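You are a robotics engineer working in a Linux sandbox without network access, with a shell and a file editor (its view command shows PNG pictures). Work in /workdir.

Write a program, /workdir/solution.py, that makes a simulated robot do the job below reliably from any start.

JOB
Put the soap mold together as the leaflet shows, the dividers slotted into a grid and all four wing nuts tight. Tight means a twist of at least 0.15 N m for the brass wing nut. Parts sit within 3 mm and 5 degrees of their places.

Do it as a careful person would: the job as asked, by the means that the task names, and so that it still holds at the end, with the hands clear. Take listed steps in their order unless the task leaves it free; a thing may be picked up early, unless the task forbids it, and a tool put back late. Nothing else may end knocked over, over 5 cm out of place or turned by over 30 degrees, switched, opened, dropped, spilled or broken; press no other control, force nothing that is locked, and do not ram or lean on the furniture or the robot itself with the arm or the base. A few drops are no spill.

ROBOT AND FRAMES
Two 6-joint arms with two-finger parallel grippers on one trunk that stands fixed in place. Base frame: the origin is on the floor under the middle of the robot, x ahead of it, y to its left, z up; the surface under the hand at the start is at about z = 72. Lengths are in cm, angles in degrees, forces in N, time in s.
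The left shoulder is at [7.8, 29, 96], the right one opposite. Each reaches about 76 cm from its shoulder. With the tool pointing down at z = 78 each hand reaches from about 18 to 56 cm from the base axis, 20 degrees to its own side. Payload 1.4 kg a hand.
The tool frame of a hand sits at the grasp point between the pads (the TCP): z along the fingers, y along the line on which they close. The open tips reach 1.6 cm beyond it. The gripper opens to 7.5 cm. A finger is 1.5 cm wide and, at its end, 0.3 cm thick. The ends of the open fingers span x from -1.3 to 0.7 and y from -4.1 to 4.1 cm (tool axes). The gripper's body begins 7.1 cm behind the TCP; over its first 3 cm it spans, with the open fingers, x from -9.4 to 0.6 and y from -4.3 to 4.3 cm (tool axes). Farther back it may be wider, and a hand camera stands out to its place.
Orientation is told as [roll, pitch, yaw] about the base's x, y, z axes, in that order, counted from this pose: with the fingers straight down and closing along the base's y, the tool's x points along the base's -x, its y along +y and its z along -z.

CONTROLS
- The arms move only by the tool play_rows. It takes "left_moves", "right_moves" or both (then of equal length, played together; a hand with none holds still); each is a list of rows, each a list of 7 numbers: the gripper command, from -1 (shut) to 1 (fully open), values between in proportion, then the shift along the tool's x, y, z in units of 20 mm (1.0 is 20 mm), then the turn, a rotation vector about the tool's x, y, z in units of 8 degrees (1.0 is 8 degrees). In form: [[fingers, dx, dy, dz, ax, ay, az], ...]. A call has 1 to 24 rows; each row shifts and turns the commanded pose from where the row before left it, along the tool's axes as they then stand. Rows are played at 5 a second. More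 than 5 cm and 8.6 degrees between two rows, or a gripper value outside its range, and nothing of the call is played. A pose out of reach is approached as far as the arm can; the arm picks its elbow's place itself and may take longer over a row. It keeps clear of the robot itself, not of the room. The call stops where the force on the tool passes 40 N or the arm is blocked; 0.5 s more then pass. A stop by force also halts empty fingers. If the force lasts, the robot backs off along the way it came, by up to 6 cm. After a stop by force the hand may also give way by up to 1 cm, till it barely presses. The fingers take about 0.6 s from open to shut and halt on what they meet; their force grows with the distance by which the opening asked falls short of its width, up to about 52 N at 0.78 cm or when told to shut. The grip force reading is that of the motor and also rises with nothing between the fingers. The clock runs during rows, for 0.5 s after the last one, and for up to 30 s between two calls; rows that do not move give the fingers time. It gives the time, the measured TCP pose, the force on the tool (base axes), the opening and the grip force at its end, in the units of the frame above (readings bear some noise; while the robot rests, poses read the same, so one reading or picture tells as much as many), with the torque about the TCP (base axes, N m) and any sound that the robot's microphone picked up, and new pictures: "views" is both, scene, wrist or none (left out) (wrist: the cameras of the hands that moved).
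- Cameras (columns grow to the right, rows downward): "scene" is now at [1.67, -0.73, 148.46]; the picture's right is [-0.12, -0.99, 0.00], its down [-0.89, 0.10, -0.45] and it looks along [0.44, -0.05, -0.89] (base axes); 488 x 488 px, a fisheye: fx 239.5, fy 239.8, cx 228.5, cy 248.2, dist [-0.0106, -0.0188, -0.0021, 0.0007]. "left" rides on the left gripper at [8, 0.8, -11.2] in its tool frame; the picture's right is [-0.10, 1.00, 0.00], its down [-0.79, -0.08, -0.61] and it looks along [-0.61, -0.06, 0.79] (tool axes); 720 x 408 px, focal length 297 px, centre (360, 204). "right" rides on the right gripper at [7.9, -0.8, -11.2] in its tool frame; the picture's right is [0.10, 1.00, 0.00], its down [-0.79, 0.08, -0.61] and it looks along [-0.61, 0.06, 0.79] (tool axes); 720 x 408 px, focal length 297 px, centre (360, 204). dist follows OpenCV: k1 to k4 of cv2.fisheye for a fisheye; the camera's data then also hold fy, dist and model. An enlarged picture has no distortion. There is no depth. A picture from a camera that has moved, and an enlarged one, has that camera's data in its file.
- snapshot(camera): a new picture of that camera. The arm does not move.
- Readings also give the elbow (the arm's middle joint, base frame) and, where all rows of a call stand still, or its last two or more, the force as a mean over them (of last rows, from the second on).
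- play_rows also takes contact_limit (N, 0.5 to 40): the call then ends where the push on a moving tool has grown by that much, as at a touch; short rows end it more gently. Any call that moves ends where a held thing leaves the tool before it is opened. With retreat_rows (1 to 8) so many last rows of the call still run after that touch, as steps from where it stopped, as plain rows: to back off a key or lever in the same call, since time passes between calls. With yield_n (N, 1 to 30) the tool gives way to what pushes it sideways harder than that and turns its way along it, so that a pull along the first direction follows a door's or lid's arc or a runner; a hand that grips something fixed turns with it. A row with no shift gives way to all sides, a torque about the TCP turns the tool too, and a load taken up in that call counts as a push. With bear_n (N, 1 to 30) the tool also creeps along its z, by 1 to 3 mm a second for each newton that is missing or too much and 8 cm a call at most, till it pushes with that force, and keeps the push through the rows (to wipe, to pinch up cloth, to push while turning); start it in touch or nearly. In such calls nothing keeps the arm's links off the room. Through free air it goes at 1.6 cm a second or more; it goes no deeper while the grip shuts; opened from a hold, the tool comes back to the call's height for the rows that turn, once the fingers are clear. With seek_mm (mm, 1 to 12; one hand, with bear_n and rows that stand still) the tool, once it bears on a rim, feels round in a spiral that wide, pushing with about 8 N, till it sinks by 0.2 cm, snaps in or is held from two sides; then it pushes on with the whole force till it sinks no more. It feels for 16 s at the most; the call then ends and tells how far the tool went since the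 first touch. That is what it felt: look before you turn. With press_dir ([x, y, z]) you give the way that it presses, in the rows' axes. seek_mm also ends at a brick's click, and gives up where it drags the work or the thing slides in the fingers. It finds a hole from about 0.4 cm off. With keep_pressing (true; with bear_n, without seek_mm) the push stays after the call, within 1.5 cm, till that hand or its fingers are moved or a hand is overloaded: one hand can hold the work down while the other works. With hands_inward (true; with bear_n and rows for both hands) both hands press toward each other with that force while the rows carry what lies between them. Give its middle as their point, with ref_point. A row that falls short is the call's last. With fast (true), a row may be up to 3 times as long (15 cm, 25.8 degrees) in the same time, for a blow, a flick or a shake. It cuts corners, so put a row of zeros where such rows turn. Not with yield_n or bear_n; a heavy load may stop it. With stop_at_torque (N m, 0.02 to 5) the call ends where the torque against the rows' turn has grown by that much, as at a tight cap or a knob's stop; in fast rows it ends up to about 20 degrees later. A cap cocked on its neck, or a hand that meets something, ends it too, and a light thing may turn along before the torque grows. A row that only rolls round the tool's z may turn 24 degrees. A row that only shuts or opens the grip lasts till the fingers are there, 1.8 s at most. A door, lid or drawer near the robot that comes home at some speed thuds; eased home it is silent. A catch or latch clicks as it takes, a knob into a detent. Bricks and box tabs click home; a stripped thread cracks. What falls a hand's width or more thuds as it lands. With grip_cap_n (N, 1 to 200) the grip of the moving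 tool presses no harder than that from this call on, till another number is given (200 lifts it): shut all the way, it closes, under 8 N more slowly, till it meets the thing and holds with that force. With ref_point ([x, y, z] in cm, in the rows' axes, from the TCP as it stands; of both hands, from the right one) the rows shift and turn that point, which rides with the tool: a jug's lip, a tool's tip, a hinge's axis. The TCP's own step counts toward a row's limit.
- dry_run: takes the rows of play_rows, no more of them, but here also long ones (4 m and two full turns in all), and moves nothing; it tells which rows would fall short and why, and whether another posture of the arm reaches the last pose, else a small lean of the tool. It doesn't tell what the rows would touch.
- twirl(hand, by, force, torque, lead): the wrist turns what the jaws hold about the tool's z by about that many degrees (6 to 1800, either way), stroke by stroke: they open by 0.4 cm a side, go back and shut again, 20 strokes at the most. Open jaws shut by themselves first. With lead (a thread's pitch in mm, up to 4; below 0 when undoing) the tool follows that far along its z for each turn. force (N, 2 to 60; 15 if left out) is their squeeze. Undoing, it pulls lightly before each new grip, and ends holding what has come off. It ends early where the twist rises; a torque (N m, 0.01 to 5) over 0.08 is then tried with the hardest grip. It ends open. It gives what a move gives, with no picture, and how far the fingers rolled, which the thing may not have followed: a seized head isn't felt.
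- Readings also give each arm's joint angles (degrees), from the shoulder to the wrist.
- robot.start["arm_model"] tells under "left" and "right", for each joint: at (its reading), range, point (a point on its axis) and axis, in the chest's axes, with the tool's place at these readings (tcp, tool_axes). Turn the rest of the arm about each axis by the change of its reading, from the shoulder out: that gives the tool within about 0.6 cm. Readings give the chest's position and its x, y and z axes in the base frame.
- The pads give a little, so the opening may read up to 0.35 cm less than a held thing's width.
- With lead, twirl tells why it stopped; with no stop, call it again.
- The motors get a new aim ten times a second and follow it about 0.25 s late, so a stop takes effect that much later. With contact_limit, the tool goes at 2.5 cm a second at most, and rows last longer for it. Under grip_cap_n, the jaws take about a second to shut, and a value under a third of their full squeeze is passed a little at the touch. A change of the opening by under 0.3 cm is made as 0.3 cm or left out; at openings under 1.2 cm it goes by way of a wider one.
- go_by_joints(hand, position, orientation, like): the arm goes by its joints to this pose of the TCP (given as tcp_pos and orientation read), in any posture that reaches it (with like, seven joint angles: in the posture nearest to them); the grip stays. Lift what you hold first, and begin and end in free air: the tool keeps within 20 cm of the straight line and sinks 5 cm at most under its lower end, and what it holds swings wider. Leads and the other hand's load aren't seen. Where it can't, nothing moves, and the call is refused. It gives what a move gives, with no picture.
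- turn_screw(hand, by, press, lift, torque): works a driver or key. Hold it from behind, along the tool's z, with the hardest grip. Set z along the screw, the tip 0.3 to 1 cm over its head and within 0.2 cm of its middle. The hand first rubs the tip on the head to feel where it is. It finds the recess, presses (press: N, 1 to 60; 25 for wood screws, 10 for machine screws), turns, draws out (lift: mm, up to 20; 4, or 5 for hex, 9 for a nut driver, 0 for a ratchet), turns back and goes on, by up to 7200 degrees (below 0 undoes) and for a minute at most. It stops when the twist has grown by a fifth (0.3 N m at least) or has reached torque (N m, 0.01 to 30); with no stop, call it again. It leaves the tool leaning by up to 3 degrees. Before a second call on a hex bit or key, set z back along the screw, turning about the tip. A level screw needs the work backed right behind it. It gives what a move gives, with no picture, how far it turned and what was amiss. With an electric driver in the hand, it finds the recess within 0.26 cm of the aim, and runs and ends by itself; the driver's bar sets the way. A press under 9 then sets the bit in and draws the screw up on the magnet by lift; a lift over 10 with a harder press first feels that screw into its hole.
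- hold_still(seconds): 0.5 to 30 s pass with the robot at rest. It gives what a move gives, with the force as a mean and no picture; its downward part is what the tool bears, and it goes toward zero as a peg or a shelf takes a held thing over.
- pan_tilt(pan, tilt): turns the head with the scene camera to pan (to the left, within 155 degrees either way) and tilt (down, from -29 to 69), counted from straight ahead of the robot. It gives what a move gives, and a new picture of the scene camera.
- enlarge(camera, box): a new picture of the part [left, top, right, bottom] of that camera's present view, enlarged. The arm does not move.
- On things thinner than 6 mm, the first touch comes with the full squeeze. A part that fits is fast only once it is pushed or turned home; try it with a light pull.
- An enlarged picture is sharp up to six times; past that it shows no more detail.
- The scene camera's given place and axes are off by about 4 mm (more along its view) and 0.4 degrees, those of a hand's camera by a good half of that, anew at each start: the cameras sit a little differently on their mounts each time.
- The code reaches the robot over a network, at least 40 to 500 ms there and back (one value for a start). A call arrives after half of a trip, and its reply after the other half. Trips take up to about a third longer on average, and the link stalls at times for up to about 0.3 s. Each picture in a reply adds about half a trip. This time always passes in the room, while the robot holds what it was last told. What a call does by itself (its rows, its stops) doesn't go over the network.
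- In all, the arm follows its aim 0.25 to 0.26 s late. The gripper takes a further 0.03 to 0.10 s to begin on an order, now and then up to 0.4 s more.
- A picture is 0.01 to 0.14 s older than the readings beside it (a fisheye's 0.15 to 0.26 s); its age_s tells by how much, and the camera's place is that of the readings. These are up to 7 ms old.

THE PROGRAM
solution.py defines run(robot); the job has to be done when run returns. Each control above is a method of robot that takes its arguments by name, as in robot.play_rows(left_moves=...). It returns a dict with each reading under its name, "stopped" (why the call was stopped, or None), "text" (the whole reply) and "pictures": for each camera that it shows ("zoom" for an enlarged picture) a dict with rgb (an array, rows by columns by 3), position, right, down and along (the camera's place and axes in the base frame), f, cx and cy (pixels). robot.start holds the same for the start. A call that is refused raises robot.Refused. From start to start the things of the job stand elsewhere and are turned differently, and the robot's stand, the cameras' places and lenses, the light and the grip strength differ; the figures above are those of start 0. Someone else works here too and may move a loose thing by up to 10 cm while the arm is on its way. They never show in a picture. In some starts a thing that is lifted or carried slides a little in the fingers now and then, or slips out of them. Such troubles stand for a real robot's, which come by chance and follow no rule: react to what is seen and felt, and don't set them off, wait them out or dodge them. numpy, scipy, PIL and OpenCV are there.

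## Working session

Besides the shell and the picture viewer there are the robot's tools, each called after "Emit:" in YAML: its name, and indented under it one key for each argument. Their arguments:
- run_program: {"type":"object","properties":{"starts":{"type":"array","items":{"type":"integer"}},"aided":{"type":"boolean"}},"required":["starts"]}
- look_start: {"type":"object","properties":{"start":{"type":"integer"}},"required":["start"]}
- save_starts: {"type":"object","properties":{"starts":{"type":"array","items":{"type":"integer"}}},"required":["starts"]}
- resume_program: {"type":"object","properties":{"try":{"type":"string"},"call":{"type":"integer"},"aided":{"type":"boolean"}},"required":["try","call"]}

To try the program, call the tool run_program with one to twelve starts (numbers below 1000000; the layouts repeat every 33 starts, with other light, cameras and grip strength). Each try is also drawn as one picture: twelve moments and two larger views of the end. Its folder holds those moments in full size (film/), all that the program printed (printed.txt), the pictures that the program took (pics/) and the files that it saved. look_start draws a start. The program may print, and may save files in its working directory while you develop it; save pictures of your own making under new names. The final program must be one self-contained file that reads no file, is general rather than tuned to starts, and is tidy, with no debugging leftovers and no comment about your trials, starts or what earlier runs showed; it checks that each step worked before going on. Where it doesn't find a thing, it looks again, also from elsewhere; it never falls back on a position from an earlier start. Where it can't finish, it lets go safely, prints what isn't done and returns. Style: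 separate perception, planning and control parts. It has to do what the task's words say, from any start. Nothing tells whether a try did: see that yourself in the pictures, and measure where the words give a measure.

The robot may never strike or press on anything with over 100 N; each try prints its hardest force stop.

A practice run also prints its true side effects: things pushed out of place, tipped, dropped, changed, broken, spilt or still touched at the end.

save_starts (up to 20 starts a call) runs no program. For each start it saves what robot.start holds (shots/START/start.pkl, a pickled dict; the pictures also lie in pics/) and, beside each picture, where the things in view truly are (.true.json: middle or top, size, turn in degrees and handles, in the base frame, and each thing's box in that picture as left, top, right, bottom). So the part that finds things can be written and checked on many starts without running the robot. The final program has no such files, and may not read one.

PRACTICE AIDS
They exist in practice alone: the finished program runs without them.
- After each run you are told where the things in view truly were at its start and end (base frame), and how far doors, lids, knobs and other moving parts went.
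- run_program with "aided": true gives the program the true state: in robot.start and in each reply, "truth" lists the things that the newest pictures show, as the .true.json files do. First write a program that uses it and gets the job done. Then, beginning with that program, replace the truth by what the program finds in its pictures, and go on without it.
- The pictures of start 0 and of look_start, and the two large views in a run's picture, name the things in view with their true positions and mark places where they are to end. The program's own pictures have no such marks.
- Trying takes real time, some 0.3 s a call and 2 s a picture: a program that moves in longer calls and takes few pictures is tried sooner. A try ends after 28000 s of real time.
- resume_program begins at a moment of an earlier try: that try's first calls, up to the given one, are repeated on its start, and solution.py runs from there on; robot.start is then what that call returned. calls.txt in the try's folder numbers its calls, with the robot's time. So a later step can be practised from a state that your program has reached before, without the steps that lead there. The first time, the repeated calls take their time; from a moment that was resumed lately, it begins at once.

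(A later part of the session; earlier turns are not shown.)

```bash
cd /workdir; sed -n 300,570p dev/src/e_plan.py
```

```text
        self.rests = None

    def _fitting(self, arm, grasps):
        """For each goal and grasp, the cost of fitting the part."""
        cost = np.tile(grasp_cost(self.kind, grasps, True), (len(self.goals[arm]), 1))
        steady = np.isfinite(cost)
        tools = (np.array(self.goals[arm]).reshape(-1, 1, 4, 4) @ grasps)[steady]
        cost[steady] += pose_cost(arm, self.later, tools, self.opening - 0.4, (0, HANDLING[self.kind].levels[0] + 1))
        return cost

    def _free_rests(self):
        """Poses on the table at which the body has room all round."""
        ways = [np.eye(3), NUT_LYING] if self.kind == "nut" else [np.eye(3)]
        homes = np.array([rest_pose(self.kind, turn(Z * yaw * DEG) @ way) for way in ways for yaw in range(0, 360, 20)])
        spots = np.array([(x, y, 0) for x in np.arange(*self.AREA[0], 3.0) for y in np.arange(*self.AREA[1], 3.0)])
        rests = moved(np.broadcast_to(homes, (len(spots), *homes.shape)), spots[:, None])
        points = carried(rests, box_points(self.body.shape, 3.0))
        points[..., 2] = TABLE_Z
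        room = np.min([terrain.clearance(points) for terrain in (self.terrain, self.later)], 0).min(-1)
        free = (room > 1.5) & (points[..., 0].min(-1) > 18) & (np.abs(points[..., 1] + 4).max(-1) < 55)
        for outline in self.keep_free:
            free &= ~within(outline, points).any(-1)
        usable = np.nonzero(free.any(1))[0]
        chosen, apart = [], np.full(len(usable), 8.0)
        worth = np.minimum(room[usable], 3).mean(1) / 3 * free[usable].mean(1) ** 0.3
        while len(chosen) < min(len(usable), 45):
            chosen.append(usable[np.argmax(apart * worth)])
            apart = np.minimum(apart, np.linalg.norm(spots[usable] - spots[chosen[-1]], axis=1))
        rests, room = rests[chosen][free[chosen]], room[chosen][free[chosen]]
        return rests, shortage(room - 1.5, 1.5) * 0.5 + 1.5 * (rests[:, 2, 2] < 0.5)

    def _setting_down(self, arm, grasps, terrain):
        tools = resting_tools(self.kind, self.rests, grasps)
        toppling = np.outer(self.rests[:, 2, 2] > 0.9, [pinches(self.kind, grasp) for grasp in grasps])
        cost = np.zeros(toppling.shape)
        for some, opening in ((toppling, HUB_HEIGHT + 0.3), (~toppling, self.opening)):
            cost[some] = pose_cost(arm, terrain, tools[some], opening, (0, 3))
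        return cost + self.cramped[:, None] + self.SET_DOWN

    def _explore(self):
        """Works out what it costs to finish from each rest, and with each grasp in hand."""
        if self.rests is not None:
            return
        self.rests, self.cramped = self._free_rests()
        self.resting, self.holding = np.full(len(self.rests), np.inf), np.full_like(self.finish, np.inf)
        if self.kind.endswith("divider") or not len(self.rests):
            self.rests, self.cramped, self.resting = self.rests[:0], self.cramped[:0], self.resting[:0]
            return
        taking = np.array([pose_cost(arm, self.later, self.rests[:, None] @ self.grasps, self.opening + 0.6, (0, 3))
                           for arm in self.arms])
        leaving = taking + self.cramped[:, None] + self.SET_DOWN
        if self.kind == "nut" or self.later is not self.terrain:
            leaving = np.array([self._setting_down(arm, self.grasps, self.terrain) for arm in self.arms])
        taking += grasp_cost(self.kind, self.grasps, False)
        for _ in range(3):
            self.resting = (taking + np.minimum(self.finish, self.holding)[:, None]).min((0, 2))
            self.holding = (leaving + self.resting[:, None]).min(1)

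    def _best_pick(self, onward, skews, skew_costs):
        """The cheapest pick, given the cost of going on with each arm and grasp."""
        tools = level_pose(self.body) @ self.grasps
        pivots = carried(tools, GRIP_POINT[None])[:, 0]
        turns = Rotation.from_rotvec(skews).as_matrix()[:, None]
        askew = np.tile(tools, (len(skews), 1, 1, 1))
        askew[..., :3, :3] = turns @ tools[:, :3, :3]
        askew[..., :3, 3] = pivots + (turns @ (tools[:, :3, 3] - pivots)[..., None])[..., 0]
        base = onward[:, None] + skew_costs[:, None] + grasp_cost(self.kind, self.grasps, False)
        guess = base + np.array([reach_cost(arm, askew, (0, 2)) for arm in self.arms])
        best, least = None, np.inf
        for index in np.argsort(guess, axis=None)[:1500]:
            a, s, g = np.unravel_index(index, guess.shape)
            if not guess[a, s, g] < least:
                break
            pick = Pick(self.arms[a], self.body, self.grasps[g], skews[s])
            cost = base[a, s, g] + pick.cost(self.terrain)
            if cost < least:
                best, least = pick, cost
        return least, best

    def pick(self, clearing=False):
        """The cost of the whole route and its first pick; clearing says that the body is only to be put aside."""
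        straight = np.zeros((1, 3)), np.zeros(1)
        cost, pick = (np.inf, None) if clearing else self._best_pick(self.finish, *straight)
        if cost > self.SET_DOWN:
            self._explore()
            cost, pick = self._best_pick(self.holding if clearing else np.minimum(self.finish, self.holding), *straight)
        if cost > 3 * self.SET_DOWN + 2:
            onward = self.holding + self.SET_DOWN * (self.kind == "nut")
            cost, pick = min((cost, pick), self._best_pick(onward, *skews_for(self.body)), key=lambda pair: pair[0])
        return cost, pick

    def place(self, arm, grasp, clearing=False, upright=None):
        """Where to take the held body: its pose there, the tool's pose, and whether that is a goal.

        With upright, the body is only set down, standing (True) or lying (False).
        """
        fitting = self._fitting(arm, grasp[None])[:, 0] + (np.inf if clearing or upright is not None else 0)
        least = fitting.min(initial=np.inf)
        if least > self.SET_DOWN:
            self._explore()
            cost = self._setting_down(arm, grasp[None], self.terrain)[:, 0] + self.resting
            if upright is not None:
                cost[(self.rests[:, 2, 2] > 0.9) != upright] = np.inf
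            cost += 0.004 * np.linalg.norm(self.rests[:, :3, 3] - self.body.position, axis=1)
            if cost.min(initial=np.inf) < least:
                rest = self.rests[cost.argmin()]
                return rest, resting_tools(self.kind, rest[None], grasp[None])[0, 0], False
        if not np.isfinite(least):
            raise Trouble(f"no place to take the {self.kind} to")
        goal = self.goals[arm][fitting.argmin()]
        return goal, goal @ grasp, True


def within(outline, points):
    """Which points lie inside a convex outline, seen from above."""
    planes = ConvexHull(outline).equations
    return (points[..., :2] @ planes[:, :2].T + planes[:, 2] < 0).all(-1)


def grown(outline, margin):
    ring = margin * np.array([(np.cos(a), np.sin(a)) for a in np.arange(8) * np.pi / 4])
    return cv2.convexHull((outline[:, None] + ring).reshape(-1, 2).astype(np.float32))[:, 0]


# ---- the screwing stroke ----

STROKE = 100 * DEG          # a stroke takes the last joint from this angle to its opposite


def upright_tool(arm, position, wrist):
    """The tool pointing straight down at a position, with the last joint at an angle."""
    tool = frame(position, TOOL_DOWN)
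    for _ in range(6):
        joints = arm.model.joints_for(tool)
        if np.isnan(joints).any():
            joints = arm.model.joints_for(blend(tool, frame(SHOULDER * (1, arm.side, 1), tool[:3, :3]), 0.3))
        tool = frame(position, turn(Z * np.nan_to_num(wrap(wrist - joints[5]))) @ tool[:3, :3])
    return tool


def stroke_cost(arm, position):
    wrists = np.linspace(STROKE, -STROKE, 5)
    return float(reach_cost(arm, np.array([upright_tool(arm, position, w) for w in wrists]), (0, 3)).max())


def goals_for(arms, kind, seats):
    """For each arm, the poses at which it may bring a part to one of some seats."""
    if kind != "nut":
        return {arm: [pose for seat in seats for pose in seat] for arm in arms}
    goals = {arm: [] for arm in arms}
    for arm, seat in itertools.product(arms, seats):
        position = seat[0][:3, 3]
        if stroke_cost(arm, position + Z * 2) < 0.5:
            yaw = yaw_of(upright_tool(arm, position + Z * 2, STROKE))
            goals[arm] += [flat(*position, yaw), flat(*position, yaw + np.pi)]
    return goals


# ---- drawing the base within reach ----

def base_place_cost(arms, pose):
    """How awkward it is to reach all seats with the base at a pose."""
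    cost = sum(min(stroke_cost(arm, apply(pose, seat[0][:3, 3] + 2 * Z)) for arm in arms) for seat in seats_of("nut"))
    for kind in HANDLING.keys() - {"nut"}:
        steady = GRASPS[kind][grasp_cost(kind, GRASPS[kind], True) < 0.3]
        for seat in seats_of(kind):
            tools = (pose @ np.array(seat))[:, None] @ steady
            costs = [np.min(reach_cost(arm, tools, (0, HANDLING[kind].levels[0] + 1))
                            + grasp_cost(kind, steady, True)) for arm in arms]
            cost += min(costs) + 0.3 * min(max(costs), 1)
    return cost


def corridor(base, goal):
    """The ground that the base sweeps on its way to a goal."""
    return cv2.convexHull(np.vstack([footprint(base), footprint(Body("base", goal))]))[:, 0]


def in_the_way(things, base, goal):
    """The things that the base would push on its way, or that would lie too near it to be taken."""
    def blocks(body):
        near = {"nut": 3.5, "bar": 2.0}.get(body.kind, 0.7)
        zones = grown(corridor(base, goal), 0.6), grown(footprint(Body("base", goal)), near)
        return any(cv2.intersectConvexConvex(zone, footprint(body))[0] > 0.05 for zone in zones)
    return [body for body in things if body is not base and blocks(body)]


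def stud_grasp(arm, terrain, base, goal):
    """The cost of drawing the base to a goal by the near stud on an arm's side, and the grasp in the base's axes."""
    options = []
    for tilt, yaw in itertools.product(np.arange(0, 46, 7.5) * DEG, np.array([0, -15, 15, -30]) * DEG * arm.side):
        axes = turn(Z * yaw) @ turn(Y * -tilt) @ TOOL_DOWN
        grasp = frame(np.array([-STUD_X, arm.side * STUD_Y, STUD_TOP - 3.0]) - axes @ GRIP_POINT, axes)
        tools = np.array([blend(base.pose, goal, share) @ grasp for share in np.linspace(0, 1, 6)])
        options.append((pose_cost(arm, terrain, tools, 2.6, (0, 3)).max() + 0.5 * (tilt + abs(yaw)), grasp))
    return min(options, key=lambda option: option[0])


def base_goal(arms, things, base):
    """Where to draw the base, so that all seats can be reached and little has to be put aside first."""
    terrain = Terrain([body for body in things if body is not base])
    options = []
    for x, y in itertools.product(np.arange(32, 43, 2.0), base.position[1] + np.arange(-9, 10, 1.5)):
        goal = flat(x, y, TABLE_Z)
        kinds = [body.kind for body in in_the_way(things, base, goal)]
        burden = sum({"nut": 0.1, "bar": 1.0, "short wall": 1.0, "long wall": 1.2}.get(kind, 20) for kind in kinds)
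        options.append((burden + 0.03 * length(goal[:3, 3] - base.position), x, y))
    best, least = None, np.inf
    for burden, x, y in sorted(options):
        goal = flat(x, y, TABLE_Z)
        if burden < least:
            burden += base_place_cost(arms, goal)
        if burden < least:
            burden += 0.5 * sum(stud_grasp(arm, terrain, base, goal)[0] for arm in arms)
        if burden < least:
            best, least = goal, burden
    if best is None:
        raise Trouble("there is no way to draw the base within reach")
    return best


# ---- ways through the air ----

def joint_line(start, end, step=2.0 * DEG):
    return np.linspace(start, end, int(np.abs(end - start).max() / step) + 2)


def way_through_air(arm, terrain, goal):
    """Legs of joint angles that lead an arm, with its load, up, across and down to other joint angles."""
    load = apply(arm.hold, box_points(arm.load.shape, 1.2)) if arm.load else np.zeros((0, 3))
    opening = max(arm.width, arm.opening)

    def room(path):
        tools = np.array([arm.model.tool(joints) for joints in path])
        points = carried(tools, load)
        under = np.minimum(terrain.clearance(points), points[..., 2] - TABLE_Z).min(1, initial=3) - 0.2
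        return np.min([terrain.room(tools, opening), under, tools[:, 2, 3] - TABLE_Z - 1.6,
                       3 * body_margin(np.array(path), arm.side)], 0)

    def raised(joints, height, back):
        """The way from some joint angles up to a height, drawing in toward the shoulder as far as is needed."""
        tool = arm.model.tool(joints)
        inward = unit((SHOULDER * (1, arm.side, 1) - tool[:3, 3]) * (1, 1, 0))
        up = max(height - tool[2, 3], 0)
        for pull in back + np.array([0, 2, 4, 7, 11]):
            path = arm.model.joints_for(np.array([shifted(tool, (Z * up + inward * pull) * share)
                                                  for share in np.linspace(0, 1, int(up + pull) + 2)]))
            if joint_margin(path).min() > min(joint_margin(joints), 2 * DEG) - 1 * DEG:
                return path
        return np.array([joints, joints])

    options = []
    for height, back in ((0, 0), (81, 0), (85, 0), (88, 0), (91, 0), (95, 0), (100, 0), (88, 6), (94, 8), (102, 10)):
        up, down = raised(arm.joints, height, back), raised(goal, height, back)[::-1]
        legs = up, joint_line(up[-1], down[0]), down
        first, across, last = (room(leg) for leg in legs)
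        spare = min(first.min() - min(first[0], 0.3), last.min() - min(last[-1], 0.3), across.min() - 1.0)
        if spare > -0.15:
            return legs
        options.append((spare, legs))
    spare, legs = max(options, key=lambda option: option[0])
    if spare < -1.0:
        raise Trouble(f"the {arm.hand} arm finds no free way")
    return legs
```

```bash
cd /workdir; cat dev/src/f_control.py dev/src/g_calib.py
```

```text
# ======================================================================================
# Control: moving the soft arms and looking through their cameras
# ======================================================================================

LAG = np.array([0.25, 0.55, 0.3, 0.3, 0.3, 0.35]) * DEG     # how far friction holds a joint behind its command
SCATTER = 0.12 * DEG                                        # how unevenly a joint comes to rest
BACKLASH = 0.08 * DEG
ROWS_PER_CALL = 24
OUT_OF_REACH = "a pose was out of reach"
JOINT_CHOICES = [np.array(choice) for choice in itertools.product((False, True), repeat=6)]


class Arm:
    """What is known of one arm: its readings, its command and what it holds."""

    def __init__(self, hand, reply):
        self.hand, self.side = hand, HANDS[hand]
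        self.model = ArmModel(self.side)
        self.joints = read_joints(reply, hand)
        self.command = self.joints.copy()
        self.drive = np.zeros(6)          # the way in which each joint was last driven, from -1 to 1
        self.slack = np.zeros(6)          # the side of its backlash on which each joint stands
        self.trim = np.eye(4)             # what the last look added to the model's tool pose
        self.picture = reply["pictures"][hand]
        self.mount = inverse(Chain(self.joints, self.side).tool) @ told_pose(self.picture)
        self.width = self.opening = reply[hand + "_grip_width"]
        self.load = self.hold = None      # the held body, and its pose in the tool's axes

    @property
    def true_joints(self):
        return self.joints - BACKLASH * self.slack

    @property
    def tool(self):
        return self.trim @ self.model.tool(self.true_joints)

    def joints_for(self, tools):
        return self.model.joints_for(inverse(self.trim) @ tools)

    def read(self, reply):
        joints = read_joints(reply, self.hand)
        self.slack = np.clip(self.slack + (joints - self.joints) / (2 * BACKLASH), -1, 1)
        self.joints, self.width = joints, reply[self.hand + "_grip_width"]
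        if self.load:
            self.load.pose = self.tool @ self.hold

    def press_depth(self, newtons):
        """How far below what it touches the tool is to be led, to press with about that force."""
        return float(np.clip(newtons * Chain(self.joints, self.side).give(Z), 0.15, 1.2))

    def links(self):
        """The arm as it stands, for telling what it hides from the head camera."""
        places = apply(self.model.shoulder, Chain(self.joints + self.model.offsets, self.side).places)
        links = [Body("robot", frame(a, tool_axes(b - a, Y + 0.01 * X)), shape)
                 for a, b, shape in zip(places[1:], places[2:], ARM_LINKS)]
        return links + [Body("robot", self.tool, CAMERA_STICK)]

    def row_to(self, command):
        step = inverse(Chain(self.command, self.side).tool) @ Chain(command, self.side).tool
        self.command = command
        fingers = np.clip(2 * self.opening / FULL_OPENING - 1, -1, 1)
        return [float(v) for v in (fingers, *step[:3, 3] / 2, *turn_of(step[:3, :3]) / (8 * DEG))]

    def commands_along(self, path):
        """Commands that lead the joints along a path, ahead of them by their friction."""
        commands, before = [], self.joints
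        for joints in path:
            self.drive = np.clip(self.drive + (joints - before) / SCATTER, -1, 1)
            commands.append(joints + self.drive * LAG)
            before = joints
        return commands

    def learn_command(self, moved):
        """After a move in free air the readings show where the command stands."""
        miss = self.joints + self.drive * LAG - self.command
        self.command = self.command + miss * moved * np.where(np.abs(miss) > 4 * SCATTER, 0.85, 0.35)

    def best_step(self, goal, point, weights):
        """The joint turns that bring the tool nearest to a goal; a joint that turns also adds its scatter."""
        tool = self.tool
        miss = twist_between(tool, goal)
        miss[:3] = apply(goal @ inverse(tool), point) - point
        miss = weights @ miss
        rates = weights @ Chain(self.true_joints + self.model.offsets, self.side).rates(
            apply(inverse(self.trim @ self.model.shoulder), point))
        best, least = None, np.inf
        for choice in JOINT_CHOICES:
            step = np.zeros(6)
            step[choice] = np.linalg.lstsq(rates[:, choice], miss, rcond=None)[0]
            cost = ((rates @ step - miss) ** 2).sum() + ((rates[:, choice] * SCATTER) ** 2).sum()
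            if cost < least:
                best, least = step, cost
        return best, length(miss)


def spaced(side, waypoints, pace, degrees=7.5):
    """Joint angles through waypoints, a row apart at a pace in cm per row, easing in and out."""
    waypoints = np.array(waypoints)
    if np.isnan(waypoints).any():
        raise Trouble("a path leaves the arm's reach")
    dense = [waypoints[0]]
    for a, b in zip(waypoints, waypoints[1:]):
        dense += list(np.linspace(a, b, int(np.abs(b - a).max() / (4 * DEG)) + 2)[1:])
    tools = [Chain(joints, side).tool for joints in dense]
    steps = [twist_between(a, b) for a, b in zip(tools, tools[1:])]
    times = np.cumsum([0] + [max(length(s[:3]) / pace, length(s[3:]) / (degrees * DEG), 1e-6) for s in steps])
    count = int(np.ceil(times[-1])) + (times[-1] > 3)
    speeds = np.ones(max(count, 1))
    if times[-1] > 3:
        speeds[[0, -1]] = 0.5
    moments = np.cumsum(speeds) / speeds.sum() * times[-1]
    return list(np.column_stack([np.interp(moments, times, column) for column in np.array(dense).T]))


class Rig:
    """The robot: two arms and the head camera."""

    HEAD_TILT = 58
    OVERVIEW = ([68, 175, 218, 325], [158, 175, 308, 325], [250, 175, 400, 325])

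    def __init__(self, robot):
        self.robot, self.reply = robot, robot.start
        self.arms = [Arm(hand, robot.start) for hand in HANDS]
        self.head_error, self.stop = np.eye(4), None
        self.fisheye = robot.start["pictures"]["scene"]

    def _read(self, reply):
        self.reply = reply
        for arm in self.arms:
            arm.read(reply)
        return reply

    def send(self, commands, **options):
        """Plays joint commands for one arm or both; tells whether they ran without a stop."""
        rows = {arm: [] for arm in commands}
        for i in range(max(len(path) for path in commands.values())):
            goals = {arm: path[min(i, len(path) - 1)] for arm, path in commands.items()}
            steps = [twist_between(Chain(arm.command, arm.side).tool, Chain(goal, arm.side).tool)
                     for arm, goal in goals.items()]
            pieces = int(max(max(length(s[:3]) / 4.6, length(s[3:]) / (8.2 * DEG)) for s in steps)) + 1
            for arm, goal in goals.items():
                rows[arm] += [arm.row_to(joints) for joints in np.linspace(arm.command, goal, pieces + 1)[1:]]
        count = len(next(iter(rows.values())))
        for first in range(0, count, ROWS_PER_CALL):
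            moves = {arm.hand + "_moves": rows[arm][first:first + ROWS_PER_CALL] for arm in commands}
            last = first + ROWS_PER_CALL >= count
            given = {key: value for key, value in options.items() if last or key != "views"}
            reply = self._read(self.robot.play_rows(**moves, **given))
            self.stop = reply["stopped"] or (OUT_OF_REACH if "out of reach" in reply["text"] else None)
            if self.stop:
                for arm in commands:
                    arm.command, arm.drive = arm.joints.copy(), np.zeros(6)
                return False
        return True

    def follow(self, paths, free=True, **options):
        """Leads arms along paths of joint angles; free says that they touch nothing."""
        before = {arm: arm.joints for arm in paths}
        done = self.send({arm: arm.commands_along(path) for arm, path in paths.items()}, **options)
        if done and free:
            for arm in paths:
                arm.learn_command(np.abs(arm.joints - before[arm]) > 3 * SCATTER)
        return done

    def line_path(self, arm, goals, pace):
        """Joint angles along straight lines from where the tool is through some poses."""
        poses = [arm.tool]
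        for goal in goals:
            start, twist = poses[-1], twist_between(poses[-1], goal)
            count = int(max(length(twist[:3]) / 1.5, length(twist[3:]) / (6 * DEG))) + 1
            poses += [blend(start, goal, (i + 1) / count) for i in range(count)]
        return spaced(arm.side, [arm.joints, *arm.joints_for(np.array(poses[1:]))], pace)

    def line(self, arm, *goals, pace=1.5, free=True, **options):
        return self.follow({arm: self.line_path(arm, goals, pace)}, free, **options)

    def settle(self, arm, goal, point, tolerances, tries=5):
        """Nudges single joints till a point of the tool is within tolerances of its place at the goal.

        The tolerances are for shifts along and turns about three axes: along the pads, across them, and up.
        """
        local, across = apply(inverse(arm.tool), point), unit(goal[:3, 1] * (1, 1, 0))
        weights = np.kron(np.eye(2), [np.cross(across, Z), across, Z]) / np.array(tolerances)[:, None]
        for _ in range(tries):
            step, miss = arm.best_step(goal, apply(arm.tool, local), weights)
            if miss < 1.2 or not step.any():
                break
            before, moved = arm.joints, step != 0
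            arm.drive = np.where(moved, np.sign(step), 0.5 * arm.drive)
            backlash = moved * BACKLASH * (arm.drive - arm.slack)
            if not self.send({arm: [before + step + backlash + arm.drive * LAG]}):
                break
            arm.learn_command(moved * np.where(np.abs(arm.joints - before) > SCATTER, 1, 0.7))

    def set_opening(self, arms, opening, **options):
        """Opens the fingers to a width, or shuts them."""
        for arm in arms:
            arm.opening = opening
        self.send({arm: [arm.command] for arm in arms}, **options)

    # ---- cameras ----

    def hand_view(self, arm, picture=None):
        picture = picture or self.robot.snapshot(camera=arm.hand)["pictures"][arm.hand]
        return View(picture, arm.tool @ arm.mount, gripper_bodies(arm.tool, arm.width))

    def close_view(self, arm, point, span):
        """An enlarged picture of a hand's camera that shows a span in cm round a point."""
        whole = View(arm.picture, arm.tool @ arm.mount)
        pixel, depth = whole.project(point)
        half = np.clip(span * whole.f / depth / whole.size[1], 1 / 6, 0.9) * whole.size / 2
        middle = np.clip(pixel, half, whole.size - half)
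        box = [int(v) for v in (*(middle - half), *(middle + half))]
        return self.hand_view(arm, self.robot.enlarge(camera=arm.hand, box=box)["pictures"]["zoom"])

    def aim_head(self, pan=0):
        self.fisheye = self._read(self.robot.pan_tilt(pan=pan, tilt=self.HEAD_TILT))["pictures"]["scene"]

    def head_view(self, box):
        picture = self.robot.enlarge(camera="scene", box=[int(v) for v in box])["pictures"]["zoom"]
        return View(picture, self.head_error @ told_pose(picture),
                    [body for arm in self.arms for body in gripper_bodies(arm.tool, arm.width)],
                    [body for arm in self.arms for body in arm.links()])

    def head_view_of(self, point, span):
        """An enlarged picture of the head camera that shows a span in cm round a point."""
        local = apply(inverse(self.head_error @ told_pose(self.fisheye)), point)
        middle = unit(local[:2]) * angle_between(local, Z) * self.fisheye["f"] + (self.fisheye["cx"], self.fisheye["cy"])
        half = max(span / 2 / length(local) * self.fisheye["f"], 41)
        return self.head_view([*(middle - half), *(middle + half)])

    def overview(self):
        return [self.head_view(box) for box in self.OVERVIEW]


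# ======================================================================================
# Calibration: what the cameras tell about the arms
# ======================================================================================

# Postures of the left arm, as joint angles in degrees.
PARKED = (71, 9, 7, -16, 0, -11)
TOUR = [(7, 19, 11, -30, 0, 78), (-4, 15, 24, -67, 0, 60), (12, 12, 24, -36, 0, 0), (10, 50, -38, -18, -31, -43),
        (-14, 48, -33, -10, 0, 0), (-14, 22, 2, -24, 0, -90), (-8, 12, 20, -45, 22, -70), (-28, 16, 14, -30, 0, 9)]


def posture(degrees, side):
    return np.multiply(degrees, (side, 1, 1, 1, side, side)) * DEG


def calibrate_mount(arm, views):
    """Finds the camera's place on the hand from the fingers, which alone stay sharp in the mean picture."""
    sideways = frame((0, 0, 300), turn(Y * np.pi / 2))
    mean = dict(views[0].picture, rgb=np.mean([view.rgb for view in views], 0))
    view = View(mean, sideways @ arm.mount)
    fingers = [Body("finger", sideways @ frame((0, side * arm.width / 2, 0)),
                    finger_shape(side, FINGER, FINGER_SECTIONS[:3])) for side in both(1)]
    match = fit([view], fingers, [Freedom([view], view.eye, spread_of(0.3, 0.2))], searches=2, gap=3.0)
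    arm.mount = inverse(sideways) @ view.pose
    return match.quality()


def calibrate(rig, things, head_views):
    """Shows the table to both hand cameras in several postures and fits cameras, things and arm models."""
    sights = {arm: [] for arm in rig.arms}
    for place in TOUR:
        paths = {arm: spaced(arm.side, [arm.joints, posture(place, arm.side)], 3.5)
                 for arm in rig.arms}
        rig.follow({arm: path + path[-1:] for arm, path in paths.items()}, views="wrist")
        for arm in rig.arms:
            sights[arm].append((arm.true_joints, rig.hand_view(arm, rig.reply["pictures"][arm.hand])))
    targets = [body for body in things if body.kind not in ROUGH_KINDS]
    for arm in rig.arms:
        calibrate_mount(arm, [view for _, view in sights[arm]])
        good = []
        for joints, view in sights[arm]:
            model = ArmModel.learnt(arm.side, [(q, v.pose @ inverse(arm.mount)) for q, v in good]) \
                if good else arm.model
            tool = model.tool(joints)
            view = View(view.picture, tool @ arm.mount, gripper_bodies(tool, arm.width))
            spread = spread_of(0.5, 1.5) if len(good) > 1 else spread_of(0.8, (2.5, 2.5, 4))
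            match = fit([view], targets, [Freedom([view], tool[:3, 3], spread)], things, searches=3, gap=8.0)
            if match.quality() > 0.3 and match.support() > 50:
                good.append((joints, view))
        if len(good) < 4:
            raise Trouble(f"the {arm.hand} camera does not make out the kit")
        sights[arm] = good
    hand_views = [view for arm in rig.arms for _, view in sights[arm]]
    for _ in range(2):
        freedoms = [Freedom(head_views, head_views[0].eye, spread_of(0.5, 0.5))] \
            + [Freedom([view], view.eye, spread_of(0.5, 1.0)) for view in hand_views] \
            + [sliding(group, 0.5, 5 if group[0].kind == "nut" else 1) for group in rigid_groups(things)]
        fit(head_views + hand_views, targets, freedoms, things, searches=0, gap=8.0)
    rig.head_error = head_views[0].pose @ inverse(head_views[0].told)
    for arm in rig.arms:
        arm.model = ArmModel.learnt(arm.side, [(q, view.pose @ inverse(arm.mount)) for q, view in sights[arm]])
    return sights
```

```bash
cd /workdir; cat dev/src/h_skills.py; cat dev/explib2.py dev/e16.py
```

```text
# ======================================================================================
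# Control: taking, setting down and fitting parts
# ======================================================================================

class Astray(Trouble):
    """A thing is not where it was believed to be."""


class Bench:
    """What is known of the things on the table."""

    def __init__(self, things):
        self.things, self.base, self.fitted = things, things[0], []

    def groups(self):
        """Bodies that move together."""
        mold = [self.base] + self.fitted
        return [mold] + rigid_groups([body for body in self.things if body not in mold])

    def loose(self, kind):
        return [body for body in self.things if body.kind == kind and body not in self.fitted]

    def free_seats(self, kind, base_pose=None):
        base_pose = self.base.pose if base_pose is None else base_pose
        taken = [apply(inverse(self.base.pose), body.position) for body in self.fitted if body.kind == kind]
        return [[base_pose @ pose for pose in seat] for seat in seats_of(kind)
                if all(length(seat[0][:2, 3] - place[:2]) > 1.5 for place in taken)]

    def terrain(self, *without):
        return Terrain([body for body in self.things if body not in without])


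def clamped(hold, kind):
    """A part's pose in the tool's axes once the jaws have centred it and turned it square to themselves."""
    normal = hold[:3, 2 if pinches(kind, inverse(hold)) else 1]
    aim = Y * np.sign(normal[1])
    hold = twisted(hold, np.r_[0, 0, 0, unit(np.cross(normal, aim)) * angle_between(normal, aim)], GRIP_POINT)
    return shifted(hold, -Y * apply(hold, Z * HUB_HEIGHT / 2 * (kind == "nut"))[1])


def feet(body, pose=None):
    """The two ends of a part's lower edge."""
    reach = 0.0 if body.kind == "nut" else body.shape.high[0] - 1.0
    return apply(body.pose if pose is None else pose, [(x, 0, body.shape.low[2]) for x in both(reach)])


class Hands:
    """The robot's ways of handling parts, each checked by sight and by feel."""


    def __init__(self, rig, bench):
        self.rig, self.bench = rig, bench

    # ---- looking ----

    def look(self, arm, unsure=None, slack=(0.4, 3), head=False, close=None):
        """Fits the hand, its load and the things near it to new pictures.

        A body that is unsure may be off by the slack, in cm and degrees. Close is a point to enlarge.
        """
        bench, hand = self.bench, Body("robot", arm.tool, PALM)
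        views = [self.rig.hand_view(arm)] + ([self.rig.close_view(arm, close, 7)] if close is not None else [])
        load = [arm.load] if arm.load else []
        main = [Freedom(views + [hand] + load, hand.position, spread_of(0.25, 0.5))]
        if load:
            play = (3, 4, 5) if arm.load.kind == "nut" else (0.4, 3.5, 0.4)
            main.append(Freedom(load, apply(hand.pose, GRIP_POINT),
                                spread_of((0.35, 0.04, 0.35), play, hand.pose[:3, :3])))
        groups = [[body for body in group if body is not arm.load] for group in bench.groups()]
        groups = [g for g in groups if any(b.kind not in ROUGH_KINDS and length(b.position - hand.position) < 32 for b in g)]
        main += [freedom for group in groups if unsure in group for freedom in resting_freedoms(group, *slack)]
        others = [sliding(group, 0.15, 4 if group[0].kind == "nut" else 0.5) for group in groups if unsure not in group]
        if head:
            middle = (arm.load or bench.base).position
            views.append(self.rig.head_view_of(0.6 * middle + 0.4 * bench.base.position, 36))
            main.append(Freedom(views[-1:], views[-1].eye, spread_of(0.15, 0.15)))
        targets = load + [body for group in groups for body in group if body.kind not in ROUGH_KINDS]
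        fit(views, targets, main, bench.things, searches=2, gap=6.0)
        match = fit(views, targets, main + others, bench.things, searches=0, gap=5.0)
        arm.trim = hand.pose @ inverse(arm.model.tool(arm.true_joints))
        if load:
            arm.hold = inverse(hand.pose) @ arm.load.pose
        self.views = views
        return match

    # ---- moving ----

    def _check(self, arm, done):
        if arm.load and (arm.width < 0.12 or "left the tool" in (self.rig.stop or "")):
            raise Astray(f"the {arm.load.kind} has slipped out of the fingers")
        if not done:
            raise Trouble(f"the {arm.hand} arm was stopped: {self.rig.stop}")

    def line(self, arm, *goals, **options):
        self._check(arm, self.rig.line(arm, *goals, **options))

    def _fly(self, arm, joints):
        for _ in range(3):
            legs = way_through_air(arm, self.bench.terrain(arm.load), joints)
            path = [step for leg, pace in zip(legs, (2.0, 3.0, 2.0)) if np.abs(leg[-1] - leg[0]).max() > 0.002
                    for step in spaced(arm.side, leg, pace)]
            done = not path or self.rig.follow({arm: path})
            if self.rig.stop != OUT_OF_REACH:
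                break
        self._check(arm, done)

    def park(self, arm):
        parked = posture(PARKED, arm.side)
        if np.abs(arm.joints - parked).max() > 5 * DEG:
            arm.trim = np.eye(4)
            self._fly(arm, parked)

    def travel(self, arm, tool, alone=True):
        """Takes a hand through the air to a pose, with the other arm out of the way."""
        for other in self.rig.arms:
            if other is not arm and alone:
                self.park(other)
        if length(arm.tool[:3, 3] - tool[:3, 3]) > 8:
            arm.trim = np.eye(4)
        self._fly(arm, arm.joints_for(tool))

    def back_off(self, arm, distance=3.5):
        """Draws the hand up from where it is, leaning toward its own axis as far as the reach asks."""
        tool = arm.tool
        for lean in (0.5, 1, 3):
            goal = shifted(tool, distance * unit(Z - lean * tool[:3, 2]))
            if joint_margin(arm.joints_for(goal)) > 0:
                break
        self.line(arm, goal)

    def let_go(self, arm, opening):
        arm.load = arm.hold = None
        self.rig.set_opening([arm], opening)

    # ---- taking and setting down ----

    def take(self, pick):
        """Takes a body and lifts it a little. Tells False if a look has shown that the pick must be planned anew."""
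        arm, body, rig = pick.arm, pick.body, self.rig
        arm.opening = pick.opening
        self.travel(arm, pick.before(pick.tool))
        planned, small = level_pose(body), body.kind == "nut"
        match = self.look(arm, body, (0.4, 10 if small else 2.5), close=body.position if small else None)
        report("take", arm.hand, body.kind, round(match.quality(body), 2), tw(planned, body.pose), "skew", pick.skew / DEG)
        if match.quality(body) < LEAST_QUALITY:
            body.pose = planned
            raise Astray(f"the {body.kind} is not where it was")
        if body.kind.endswith("wall"):
            face_grooves(self.views, body, self.bench.things)
        change = twist_between(planned, level_pose(body))
        if length(change[:3]) > 1.0 or length(change[3:]) > 12 * DEG:
            return False
        tool = pick.tool
        self.line(arm, pick.before(tool), shifted(tool, Z * (0.15 if small else 0)), pace=1.0)
        if small:
            rig.settle(arm, tool, apply(arm.tool, FINGER_TIP), [0.12, 0.25, 0.07] + [2 * DEG] * 3, 4)
        report("  down", (inverse(tool) @ arm.tool)[:3, 3], tw(tool, arm.tool)[2:])
        rig.set_opening([arm], 0, grip_cap_n=200)
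        report("  shut", arm.width, (inverse(tool) @ arm.tool)[:3, 3])
        surplus = 0 if pick.skewed else arm.width - grip_width(body.kind, pick.grasp)
        if arm.width < 0.12 or not abs(surplus) < 0.4:
            self.let_go(arm, pick.opening)
            self.back_off(arm)
            raise Astray(f"the fingers did not close well on the {body.kind}")
        turned = twisted(body.pose, np.r_[0, 0, 0, pick.skew], apply(tool, GRIP_POINT))
        arm.load, arm.hold = body, clamped(inverse(arm.tool) @ turned, body.kind)
        self.line(arm, shifted(arm.tool, Z * 2.0), pace=0.8)
        return True

    def touch_down(self, arm, tool):
        """Lowers the hand past a pose till it stays behind its command, because the load has met the table."""
        press = min(arm.press_depth(4), 0.5)
        for depth in press + np.array([0.1, 0.35, 0.6, 0.85]):
            self.line(arm, shifted(tool, -Z * depth), pace=0.3, free=False)
            report("  touch", round(depth, 2), round(arm.tool[2, 3] - tool[2, 3], 2), self.rig.reply[arm.hand + "_ft_force"])
            if arm.tool[2, 3] - (tool[2, 3] - depth) > max(0.6 * press, 0.2):
                return

    def set_down(self, arm, rest, grasp):
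        """Sets the load down on the table and finds out how it has come to rest."""
        body = arm.load
        tool = resting_tools(body.kind, rest[None], grasp[None])[0, 0]
        self.travel(arm, shifted(tool, Z * 2.0))
        self.line(arm, shifted(tool, Z * 0.4), pace=0.8)
        self.touch_down(arm, tool)
        report("  set", tw(tool, arm.tool))
        landed = body.pose
        if pinches(body.kind, grasp) and rest[2, 2] > 0.9:
            self.let_go(arm, arm.width + 0.7)
            away = -unit(tool[:3, 2] * (1, 1, 0))
            self.line(arm, shifted(arm.tool, 2.0 * away + 0.3 * Z), pace=0.4, free=False)
        else:
            self.let_go(arm, min(arm.width + 2.0, FULL_OPENING))
        self.back_off(arm)
        body.pose = shifted(rest, (landed[:3, 3] - rest[:3, 3]) * (1, 1, 0))
        small, planned = body.kind == "nut", body.pose
        match = self.look(arm, body, (0.4, 10 if small else 2.5), close=body.position if small else None)
        report("  lies", round(match.quality(body), 2), tw(planned, body.pose))
        if match.quality(body) < LEAST_QUALITY:
            raise Astray(f"the {body.kind} has not stayed as it was set down")

    # ---- drawing the base ----

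    def draw_base(self, goal):
        """Draws the base to a goal with both hands on its near studs."""
        rig, base = self.rig, self.bench.base
        grasps = {arm: stud_grasp(arm, self.bench.terrain(base), base, goal)[1] for arm in rig.arms}
        for arm in rig.arms:
            self.park(arm)
        for arm, grasp in grasps.items():
            arm.opening = 2.6
            self.travel(arm, shifted(base.pose @ grasp, Z * 5), alone=False)
            if self.look(arm, base, (0.3, 1)).quality(base) < LEAST_QUALITY:
                raise Astray("the base is not where it was")
        for arm, grasp in grasps.items():
            self.line(arm, shifted(base.pose @ grasp, Z * 4.5), base.pose @ grasp, pace=1.2)
        rig.set_opening(rig.arms, 0, grip_cap_n=200)
        report("studs", [arm.width for arm in rig.arms])
        if min(arm.width for arm in rig.arms) > 0.2:
            holds = {arm: inverse(base.pose) @ arm.tool for arm in rig.arms}
            aim = base.pose
            for _ in range(3):
                start, aim = aim, twisted(aim, twist_between(base.pose, goal), aim[:3, 3])
                count = int(length(aim[:3, 3] - start[:3, 3]) / 1.0) + 2
                poses = np.array([blend(start, aim, share) for share in np.linspace(0, 1, count)[1:]])
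                paths = {arm: arm.joints_for(poses @ holds[arm]) for arm in rig.arms}
                good = min(np.cumprod((joint_margin(path) > 0) & (body_margin(np.nan_to_num(path), arm.side) > 0)).sum()
                           for arm, path in paths.items())
                if good == 0 or not rig.follow({arm: list(path[:good]) for arm, path in paths.items()}, free=False):
                    break
                studs = [apply(arm.tool @ inverse(holds[arm]), (-STUD_X, arm.side * STUD_Y, STUD_TOP - 3)) for arm in rig.arms]
                yaw = np.arctan2(*(studs[0] - studs[1])[1::-1]) - np.pi / 2
                base.pose = flat(*np.mean(studs, 0)[:2], TABLE_Z, yaw) @ frame(X * STUD_X)
                if good < len(poses) or length(base.position - goal[:3, 3]) < 0.6:
                    break
            for arm in rig.arms:
                report("drawn", tw(goal @ holds[arm], arm.tool), rig.reply[arm.hand + "_ft_force"])
            rig.follow({arm: [arm.joints] for arm in rig.arms}, free=False)
        rig.set_opening(rig.arms, 2.6)
        for arm in rig.arms:
            self.line(arm, shifted(arm.tool, Z * 5.5))
        planned = base.pose
        match = self.look(rig.arms[0], base, (0.4, 1), head=True)
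        report("base", round(match.quality(base), 2), tw(planned, base.pose), tw(goal, base.pose))

    # ---- fitting ----

    def align(self, arm, seat, height):
        """Brings the load over its seat, given in the base's axes, till the pictures agree."""
        body, base = arm.load, self.bench.base
        small = body.kind == "nut"
        for _ in range(4):
            match = self.look(arm, base, (0.2, 0.5), head=True, close=body.position if small else None)
            goal = shifted(base.pose @ seat, Z * height)
            miss = feet(body) - feet(body, goal)
            report("  align", round(match.quality(body), 2), round(match.quality(base), 2), miss.ravel(), tw(inverse(arm.hold), self.grasp)[[0, 2, 4]], truth_miss(self, arm))
            if match.quality(body) < 0.6 * LEAST_QUALITY:
                raise Astray(f"the {body.kind} is not seen in the fingers")
            far = np.abs(miss).max() > 0.5
            if np.abs(miss[:, :2]).max() < 0.1 and not far:
                return
            tool = goal @ inverse(arm.hold)
            if far:
                self.line(arm, tool, pace=0.8)
            lever = max(length(np.diff(feet(body), axis=0)) / 2, 2.0)
            rig_tolerances = [0.05, 0.05, 0.15, 0.6 * DEG, 0.6 * DEG, 0.05 / lever]
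            self.rig.settle(arm, tool, feet(body).mean(0), rig_tolerances)
            report("  settled", (feet(body) - feet(body, goal)).ravel())
            if not far:
                return

    def lower(self, arm, seat, height, wiggle=0.0):
        """Lowers the load to a height over its seat; with a wiggle, it feels about sideways on the way."""
        body = arm.load
        goal = shifted(self.bench.base.pose @ seat, Z * height)
        poses = [goal]
        if wiggle:
            lever = max(length(np.diff(feet(body), axis=0)) / 2, 2.0)
            for angle in np.linspace(0, 4 * np.pi, 17):
                size = wiggle * np.sin(np.clip(angle / 4 + 0.3, 0, np.pi)) ** 0.5
                poses.append(goal @ flat(size * np.cos(angle), size * np.sin(angle), 0, 0.6 * size / lever * np.sin(1.5 * angle)))
            poses.append(goal)
        tools = np.array(poses) @ inverse(arm.hold)
        path = self.rig.line_path(arm, tools[:1], 0.5) + list(arm.joints_for(tools[1:]))
        self._check(arm, self.rig.follow({arm: path}, free=False))

    def height_over(self, body, seat):
        """How high the higher end of a part is over its seat."""
        return float((feet(body) - feet(body, self.bench.base.pose @ seat))[:, 2].max())

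    def fit_in(self, arm, goal):
        """Lowers the load into its seat, lets go of it and checks that it sits there."""
        body, base = arm.load, self.bench.base
        seat, levels = inverse(base.pose) @ goal, HANDLING[body.kind].levels
        self.grasp = inverse(arm.hold)
        self.travel(arm, shifted(goal @ inverse(arm.hold), Z * (levels[0] + 1.2)))
        for attempt in range(4):
            self.align(arm, seat, levels[0] + 0.45)
            if all(self._pass(arm, seat, level, 0.5) for level in levels) and self._pass(arm, seat, 0, -0.2):
                break
            self.line(arm, shifted(arm.tool, Z * (levels[0] + 1.0 - self.height_over(body, seat))), pace=0.7)
        else:
            raise Trouble(f"the {body.kind} does not go into its seat")
        self.let_go(arm, arm.width + 1.2)
        body.pose = base.pose @ seat
        self.bench.fitted.append(body)
        self.back_off(arm)

    def _pass(self, arm, seat, level, depth):
        """Lowers the load at a level till both its ends are seen to be that deep below it."""
        body, enough = arm.load, level - depth
        for wiggle in (0, 0.2, 0.35):
            aim = level - max(arm.press_depth(6), depth + 0.25)
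            self.lower(arm, seat, aim, wiggle)
            felt = self.height_over(body, seat)
            match = self.look(arm, self.bench.base, (0.2, 0.5), head=True)
            miss = feet(body) - feet(body, self.bench.base.pose @ seat)
            report("  pass", round(aim, 1), wiggle, "felt %.2f" % felt, round(match.quality(body), 2), miss.ravel(), tw(inverse(arm.hold), self.grasp)[[0, 2, 4]], self.rig.reply[arm.hand + "_ft_force"], truth_miss(self, arm))
            if self.height_over(body, seat) < enough:
                return True
        return False


def short(t): return t and (t['centre'],t['yaw'],t.get('tilt'))
def resurvey(hands,sus):
    rig,bench=hands.rig,hands.bench
    for a in rig.arms:
        if a.load: hands.let_go(a,4)
        hands.park(a)
    V=rig.overview();T=[b for b in bench.things if b.kind not in ROUGH_KINDS]
    m=fit(V,T,[sliding(g,.15,.5) for g in bench.groups()],bench.things,searches=0,gap=3)
    lost=[b for b in T if (b is sus or m.quality(b)<.2 and m.expected(b)>15) and b not in bench.fitted];report('lost',[(b.kind,round(m.quality(b),2)) for b in lost])
    known=[b for b in bench.things if b not in lost];table=TableMap(V)
    for b in lost:
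        f=find_nuts(table,known,1) if b.kind=='nut' else find_standing(table,b.kind,DARK if b.kind=='bar' else PINE,known,1)
        if f: b.pose=f[0].pose;known.append(b);report('found',b.kind,b.position)
def bring(hands,body,route,clearing=False):
    for n in range(7):
        try:
            r=route();cost,p=r.pick(clearing)
            if p is None: raise Trouble('no pick')
            if not hands.take(p): continue
            a=p.arm
            if not(p.skewed and body.kind=='nut'):
                m=hands.look(a,close=body.position if body.kind=='nut' else None);report('  held',round(m.quality(body),2),a.width,tw(p.grasp,inverse(a.hold)),short(true_of(body)))
            pose,tool,fin=r.place(a,inverse(a.hold),clearing)
            if fin: return a,pose
            hands.set_down(a,pose,inverse(a.hold));report('  true',short(true_of(body)))
            if clearing: return
        except Astray as e:
            report('ASTRAY',e);resurvey(hands,body)
    raise Trouble('bring')
def prep(robot):
    rig=Rig(robot)
    rig.follow({a:spaced(a.side,[a.joints,posture(PARKED,a.side)],3.5) for a in rig.arms})
    rig.aim_head();V=rig.overview();things=survey(V)
    calibrate(rig,things,V)
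    bench=Bench(things);hands=Hands(rig,bench);base=bench.base;arms=rig.arms
    save_state(rig,bench,'calibrated')
    goal=base_goal(arms,things,base);future=Body('base',goal)
    for _ in range(7):
        block=in_the_way(things,base,goal)
        if not block: break
        b=block[0]
        bring(hands,b,lambda:Route(arms,b,goals_for(arms,b.kind,bench.free_seats(b.kind,goal)),bench.terrain(b),Terrain([future]+[t for t in things[1:] if t not in block]),[grown(corridor(base,goal),2),grown(footprint(future),4.5)]),True)
    save_state(rig,bench,'cleared')
    for _ in range(2):
        hands.draw_base(goal)
        if length(base.position-goal[:3,3])<2.5: break
    save_state(rig,bench,'drawn')
    return hands
def assemble(hands,kinds):
    rig,bench=hands.rig,hands.bench;arms=rig.arms
    for kind in kinds:
        for _ in range(len(bench.free_seats(kind))):
            route=lambda b:Route(arms,b,goals_for(arms,kind,bench.free_seats(kind)),bench.terrain(b),None,[grown(footprint(bench.base),3)])
            b=min(bench.loose(kind),key=lambda b:route(b).pick()[0])
            a,pose=bring(hands,b,lambda:route(b))
            hands.fit_in(a,pose);report('FITTED',kind,short(true_of(b)))
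            save_state(rig,bench,kind.replace(' ','_'))
def short(t): return t and (t['centre'],t['yaw'],t.get('tilt'))
def resurvey(hands,sus):
    rig,bench=hands.rig,hands.bench
    for a in rig.arms:
        if a.load: hands.let_go(a,4)
        hands.park(a)
    V=rig.overview();T=[b for b in bench.things if b.kind not in ROUGH_KINDS]
    m=fit(V,T,[sliding(g,.15,.5) for g in bench.groups()],bench.things,searches=0,gap=3)
    lost=[b for b in T if (b is sus or m.quality(b)<.2 and m.expected(b)>15) and b not in bench.fitted];report('lost',[(b.kind,round(m.quality(b),2)) for b in lost])
    known=[b for b in bench.things if b not in lost];table=TableMap(V)
    for b in lost:
        f=find_nuts(table,known,1) if b.kind=='nut' else find_standing(table,b.kind,DARK if b.kind=='bar' else PINE,known,1)
        if f: b.pose=f[0].pose;known.append(b);report('found',b.kind,b.position)
def bring(hands,body,route,clearing=False):
    for n in range(7):
        try:
            r=route();cost,p=r.pick(clearing)
            if p is None: raise Trouble('no pick')
            if not hands.take(p): continue
            a=p.arm
            if not(p.skewed and body.kind=='nut'):
                m=hands.look(a,close=body.position if body.kind=='nut' else None);report('  held',round(m.quality(body),2),a.width,tw(p.grasp,inverse(a.hold)),short(true_of(body)))
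            pose,tool,fin=r.place(a,inverse(a.hold),clearing)
            if fin: return a,pose
            hands.set_down(a,pose,inverse(a.hold));report('  true',short(true_of(body)))
            if clearing: return
        except Astray as e:
            report('ASTRAY',e);resurvey(hands,body)
    raise Trouble('bring')
def prep(robot):
    rig=Rig(robot)
    rig.follow({a:spaced(a.side,[a.joints,posture(PARKED,a.side)],3.5) for a in rig.arms})
    rig.aim_head();V=rig.overview();things=survey(V)
    calibrate(rig,things,V)
    bench=Bench(things);hands=Hands(rig,bench);base=bench.base;arms=rig.arms
    save_state(rig,bench,'calibrated')
    goal=base_goal(arms,things,base);future=Body('base',goal)
    for _ in range(7):
        block=in_the_way(things,base,goal)
        if not block: break
        b=block[0]
        bring(hands,b,lambda:Route(arms,b,goals_for(arms,b.kind,bench.free_seats(b.kind,goal)),bench.terrain(b),Terrain([future]+[t for t in things[1:] if t not in block]),[grown(corridor(base,goal),2),grown(footprint(future),4.5)]),True)
    save_state(rig,bench,'cleared')
    for _ in range(2):
        hands.draw_base(goal)
        if length(base.position-goal[:3,3])<2.5: break
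    save_state(rig,bench,'drawn')
    return hands
def assemble(hands,kinds):
    rig,bench=hands.rig,hands.bench;arms=rig.arms
    for kind in kinds:
        for _ in range(len(bench.free_seats(kind))):
            route=lambda b:Route(arms,b,goals_for(arms,kind,bench.free_seats(kind)),bench.terrain(b),None,[grown(footprint(bench.base),3)])
            b=min(bench.loose(kind),key=lambda b:route(b).pick()[0])
            a,pose=bring(hands,b,lambda:route(b))
            hands.fit_in(a,pose);report('FITTED',kind,short(true_of(b)))
            save_state(rig,bench,kind.replace(' ','_'))
def go(robot):
    MAX_CALLS[0]=520;MAX_WALL[0]=900
    hands=prep(robot)
    assemble(hands,['long wall','short wall','white divider','green divider','bar'])
```

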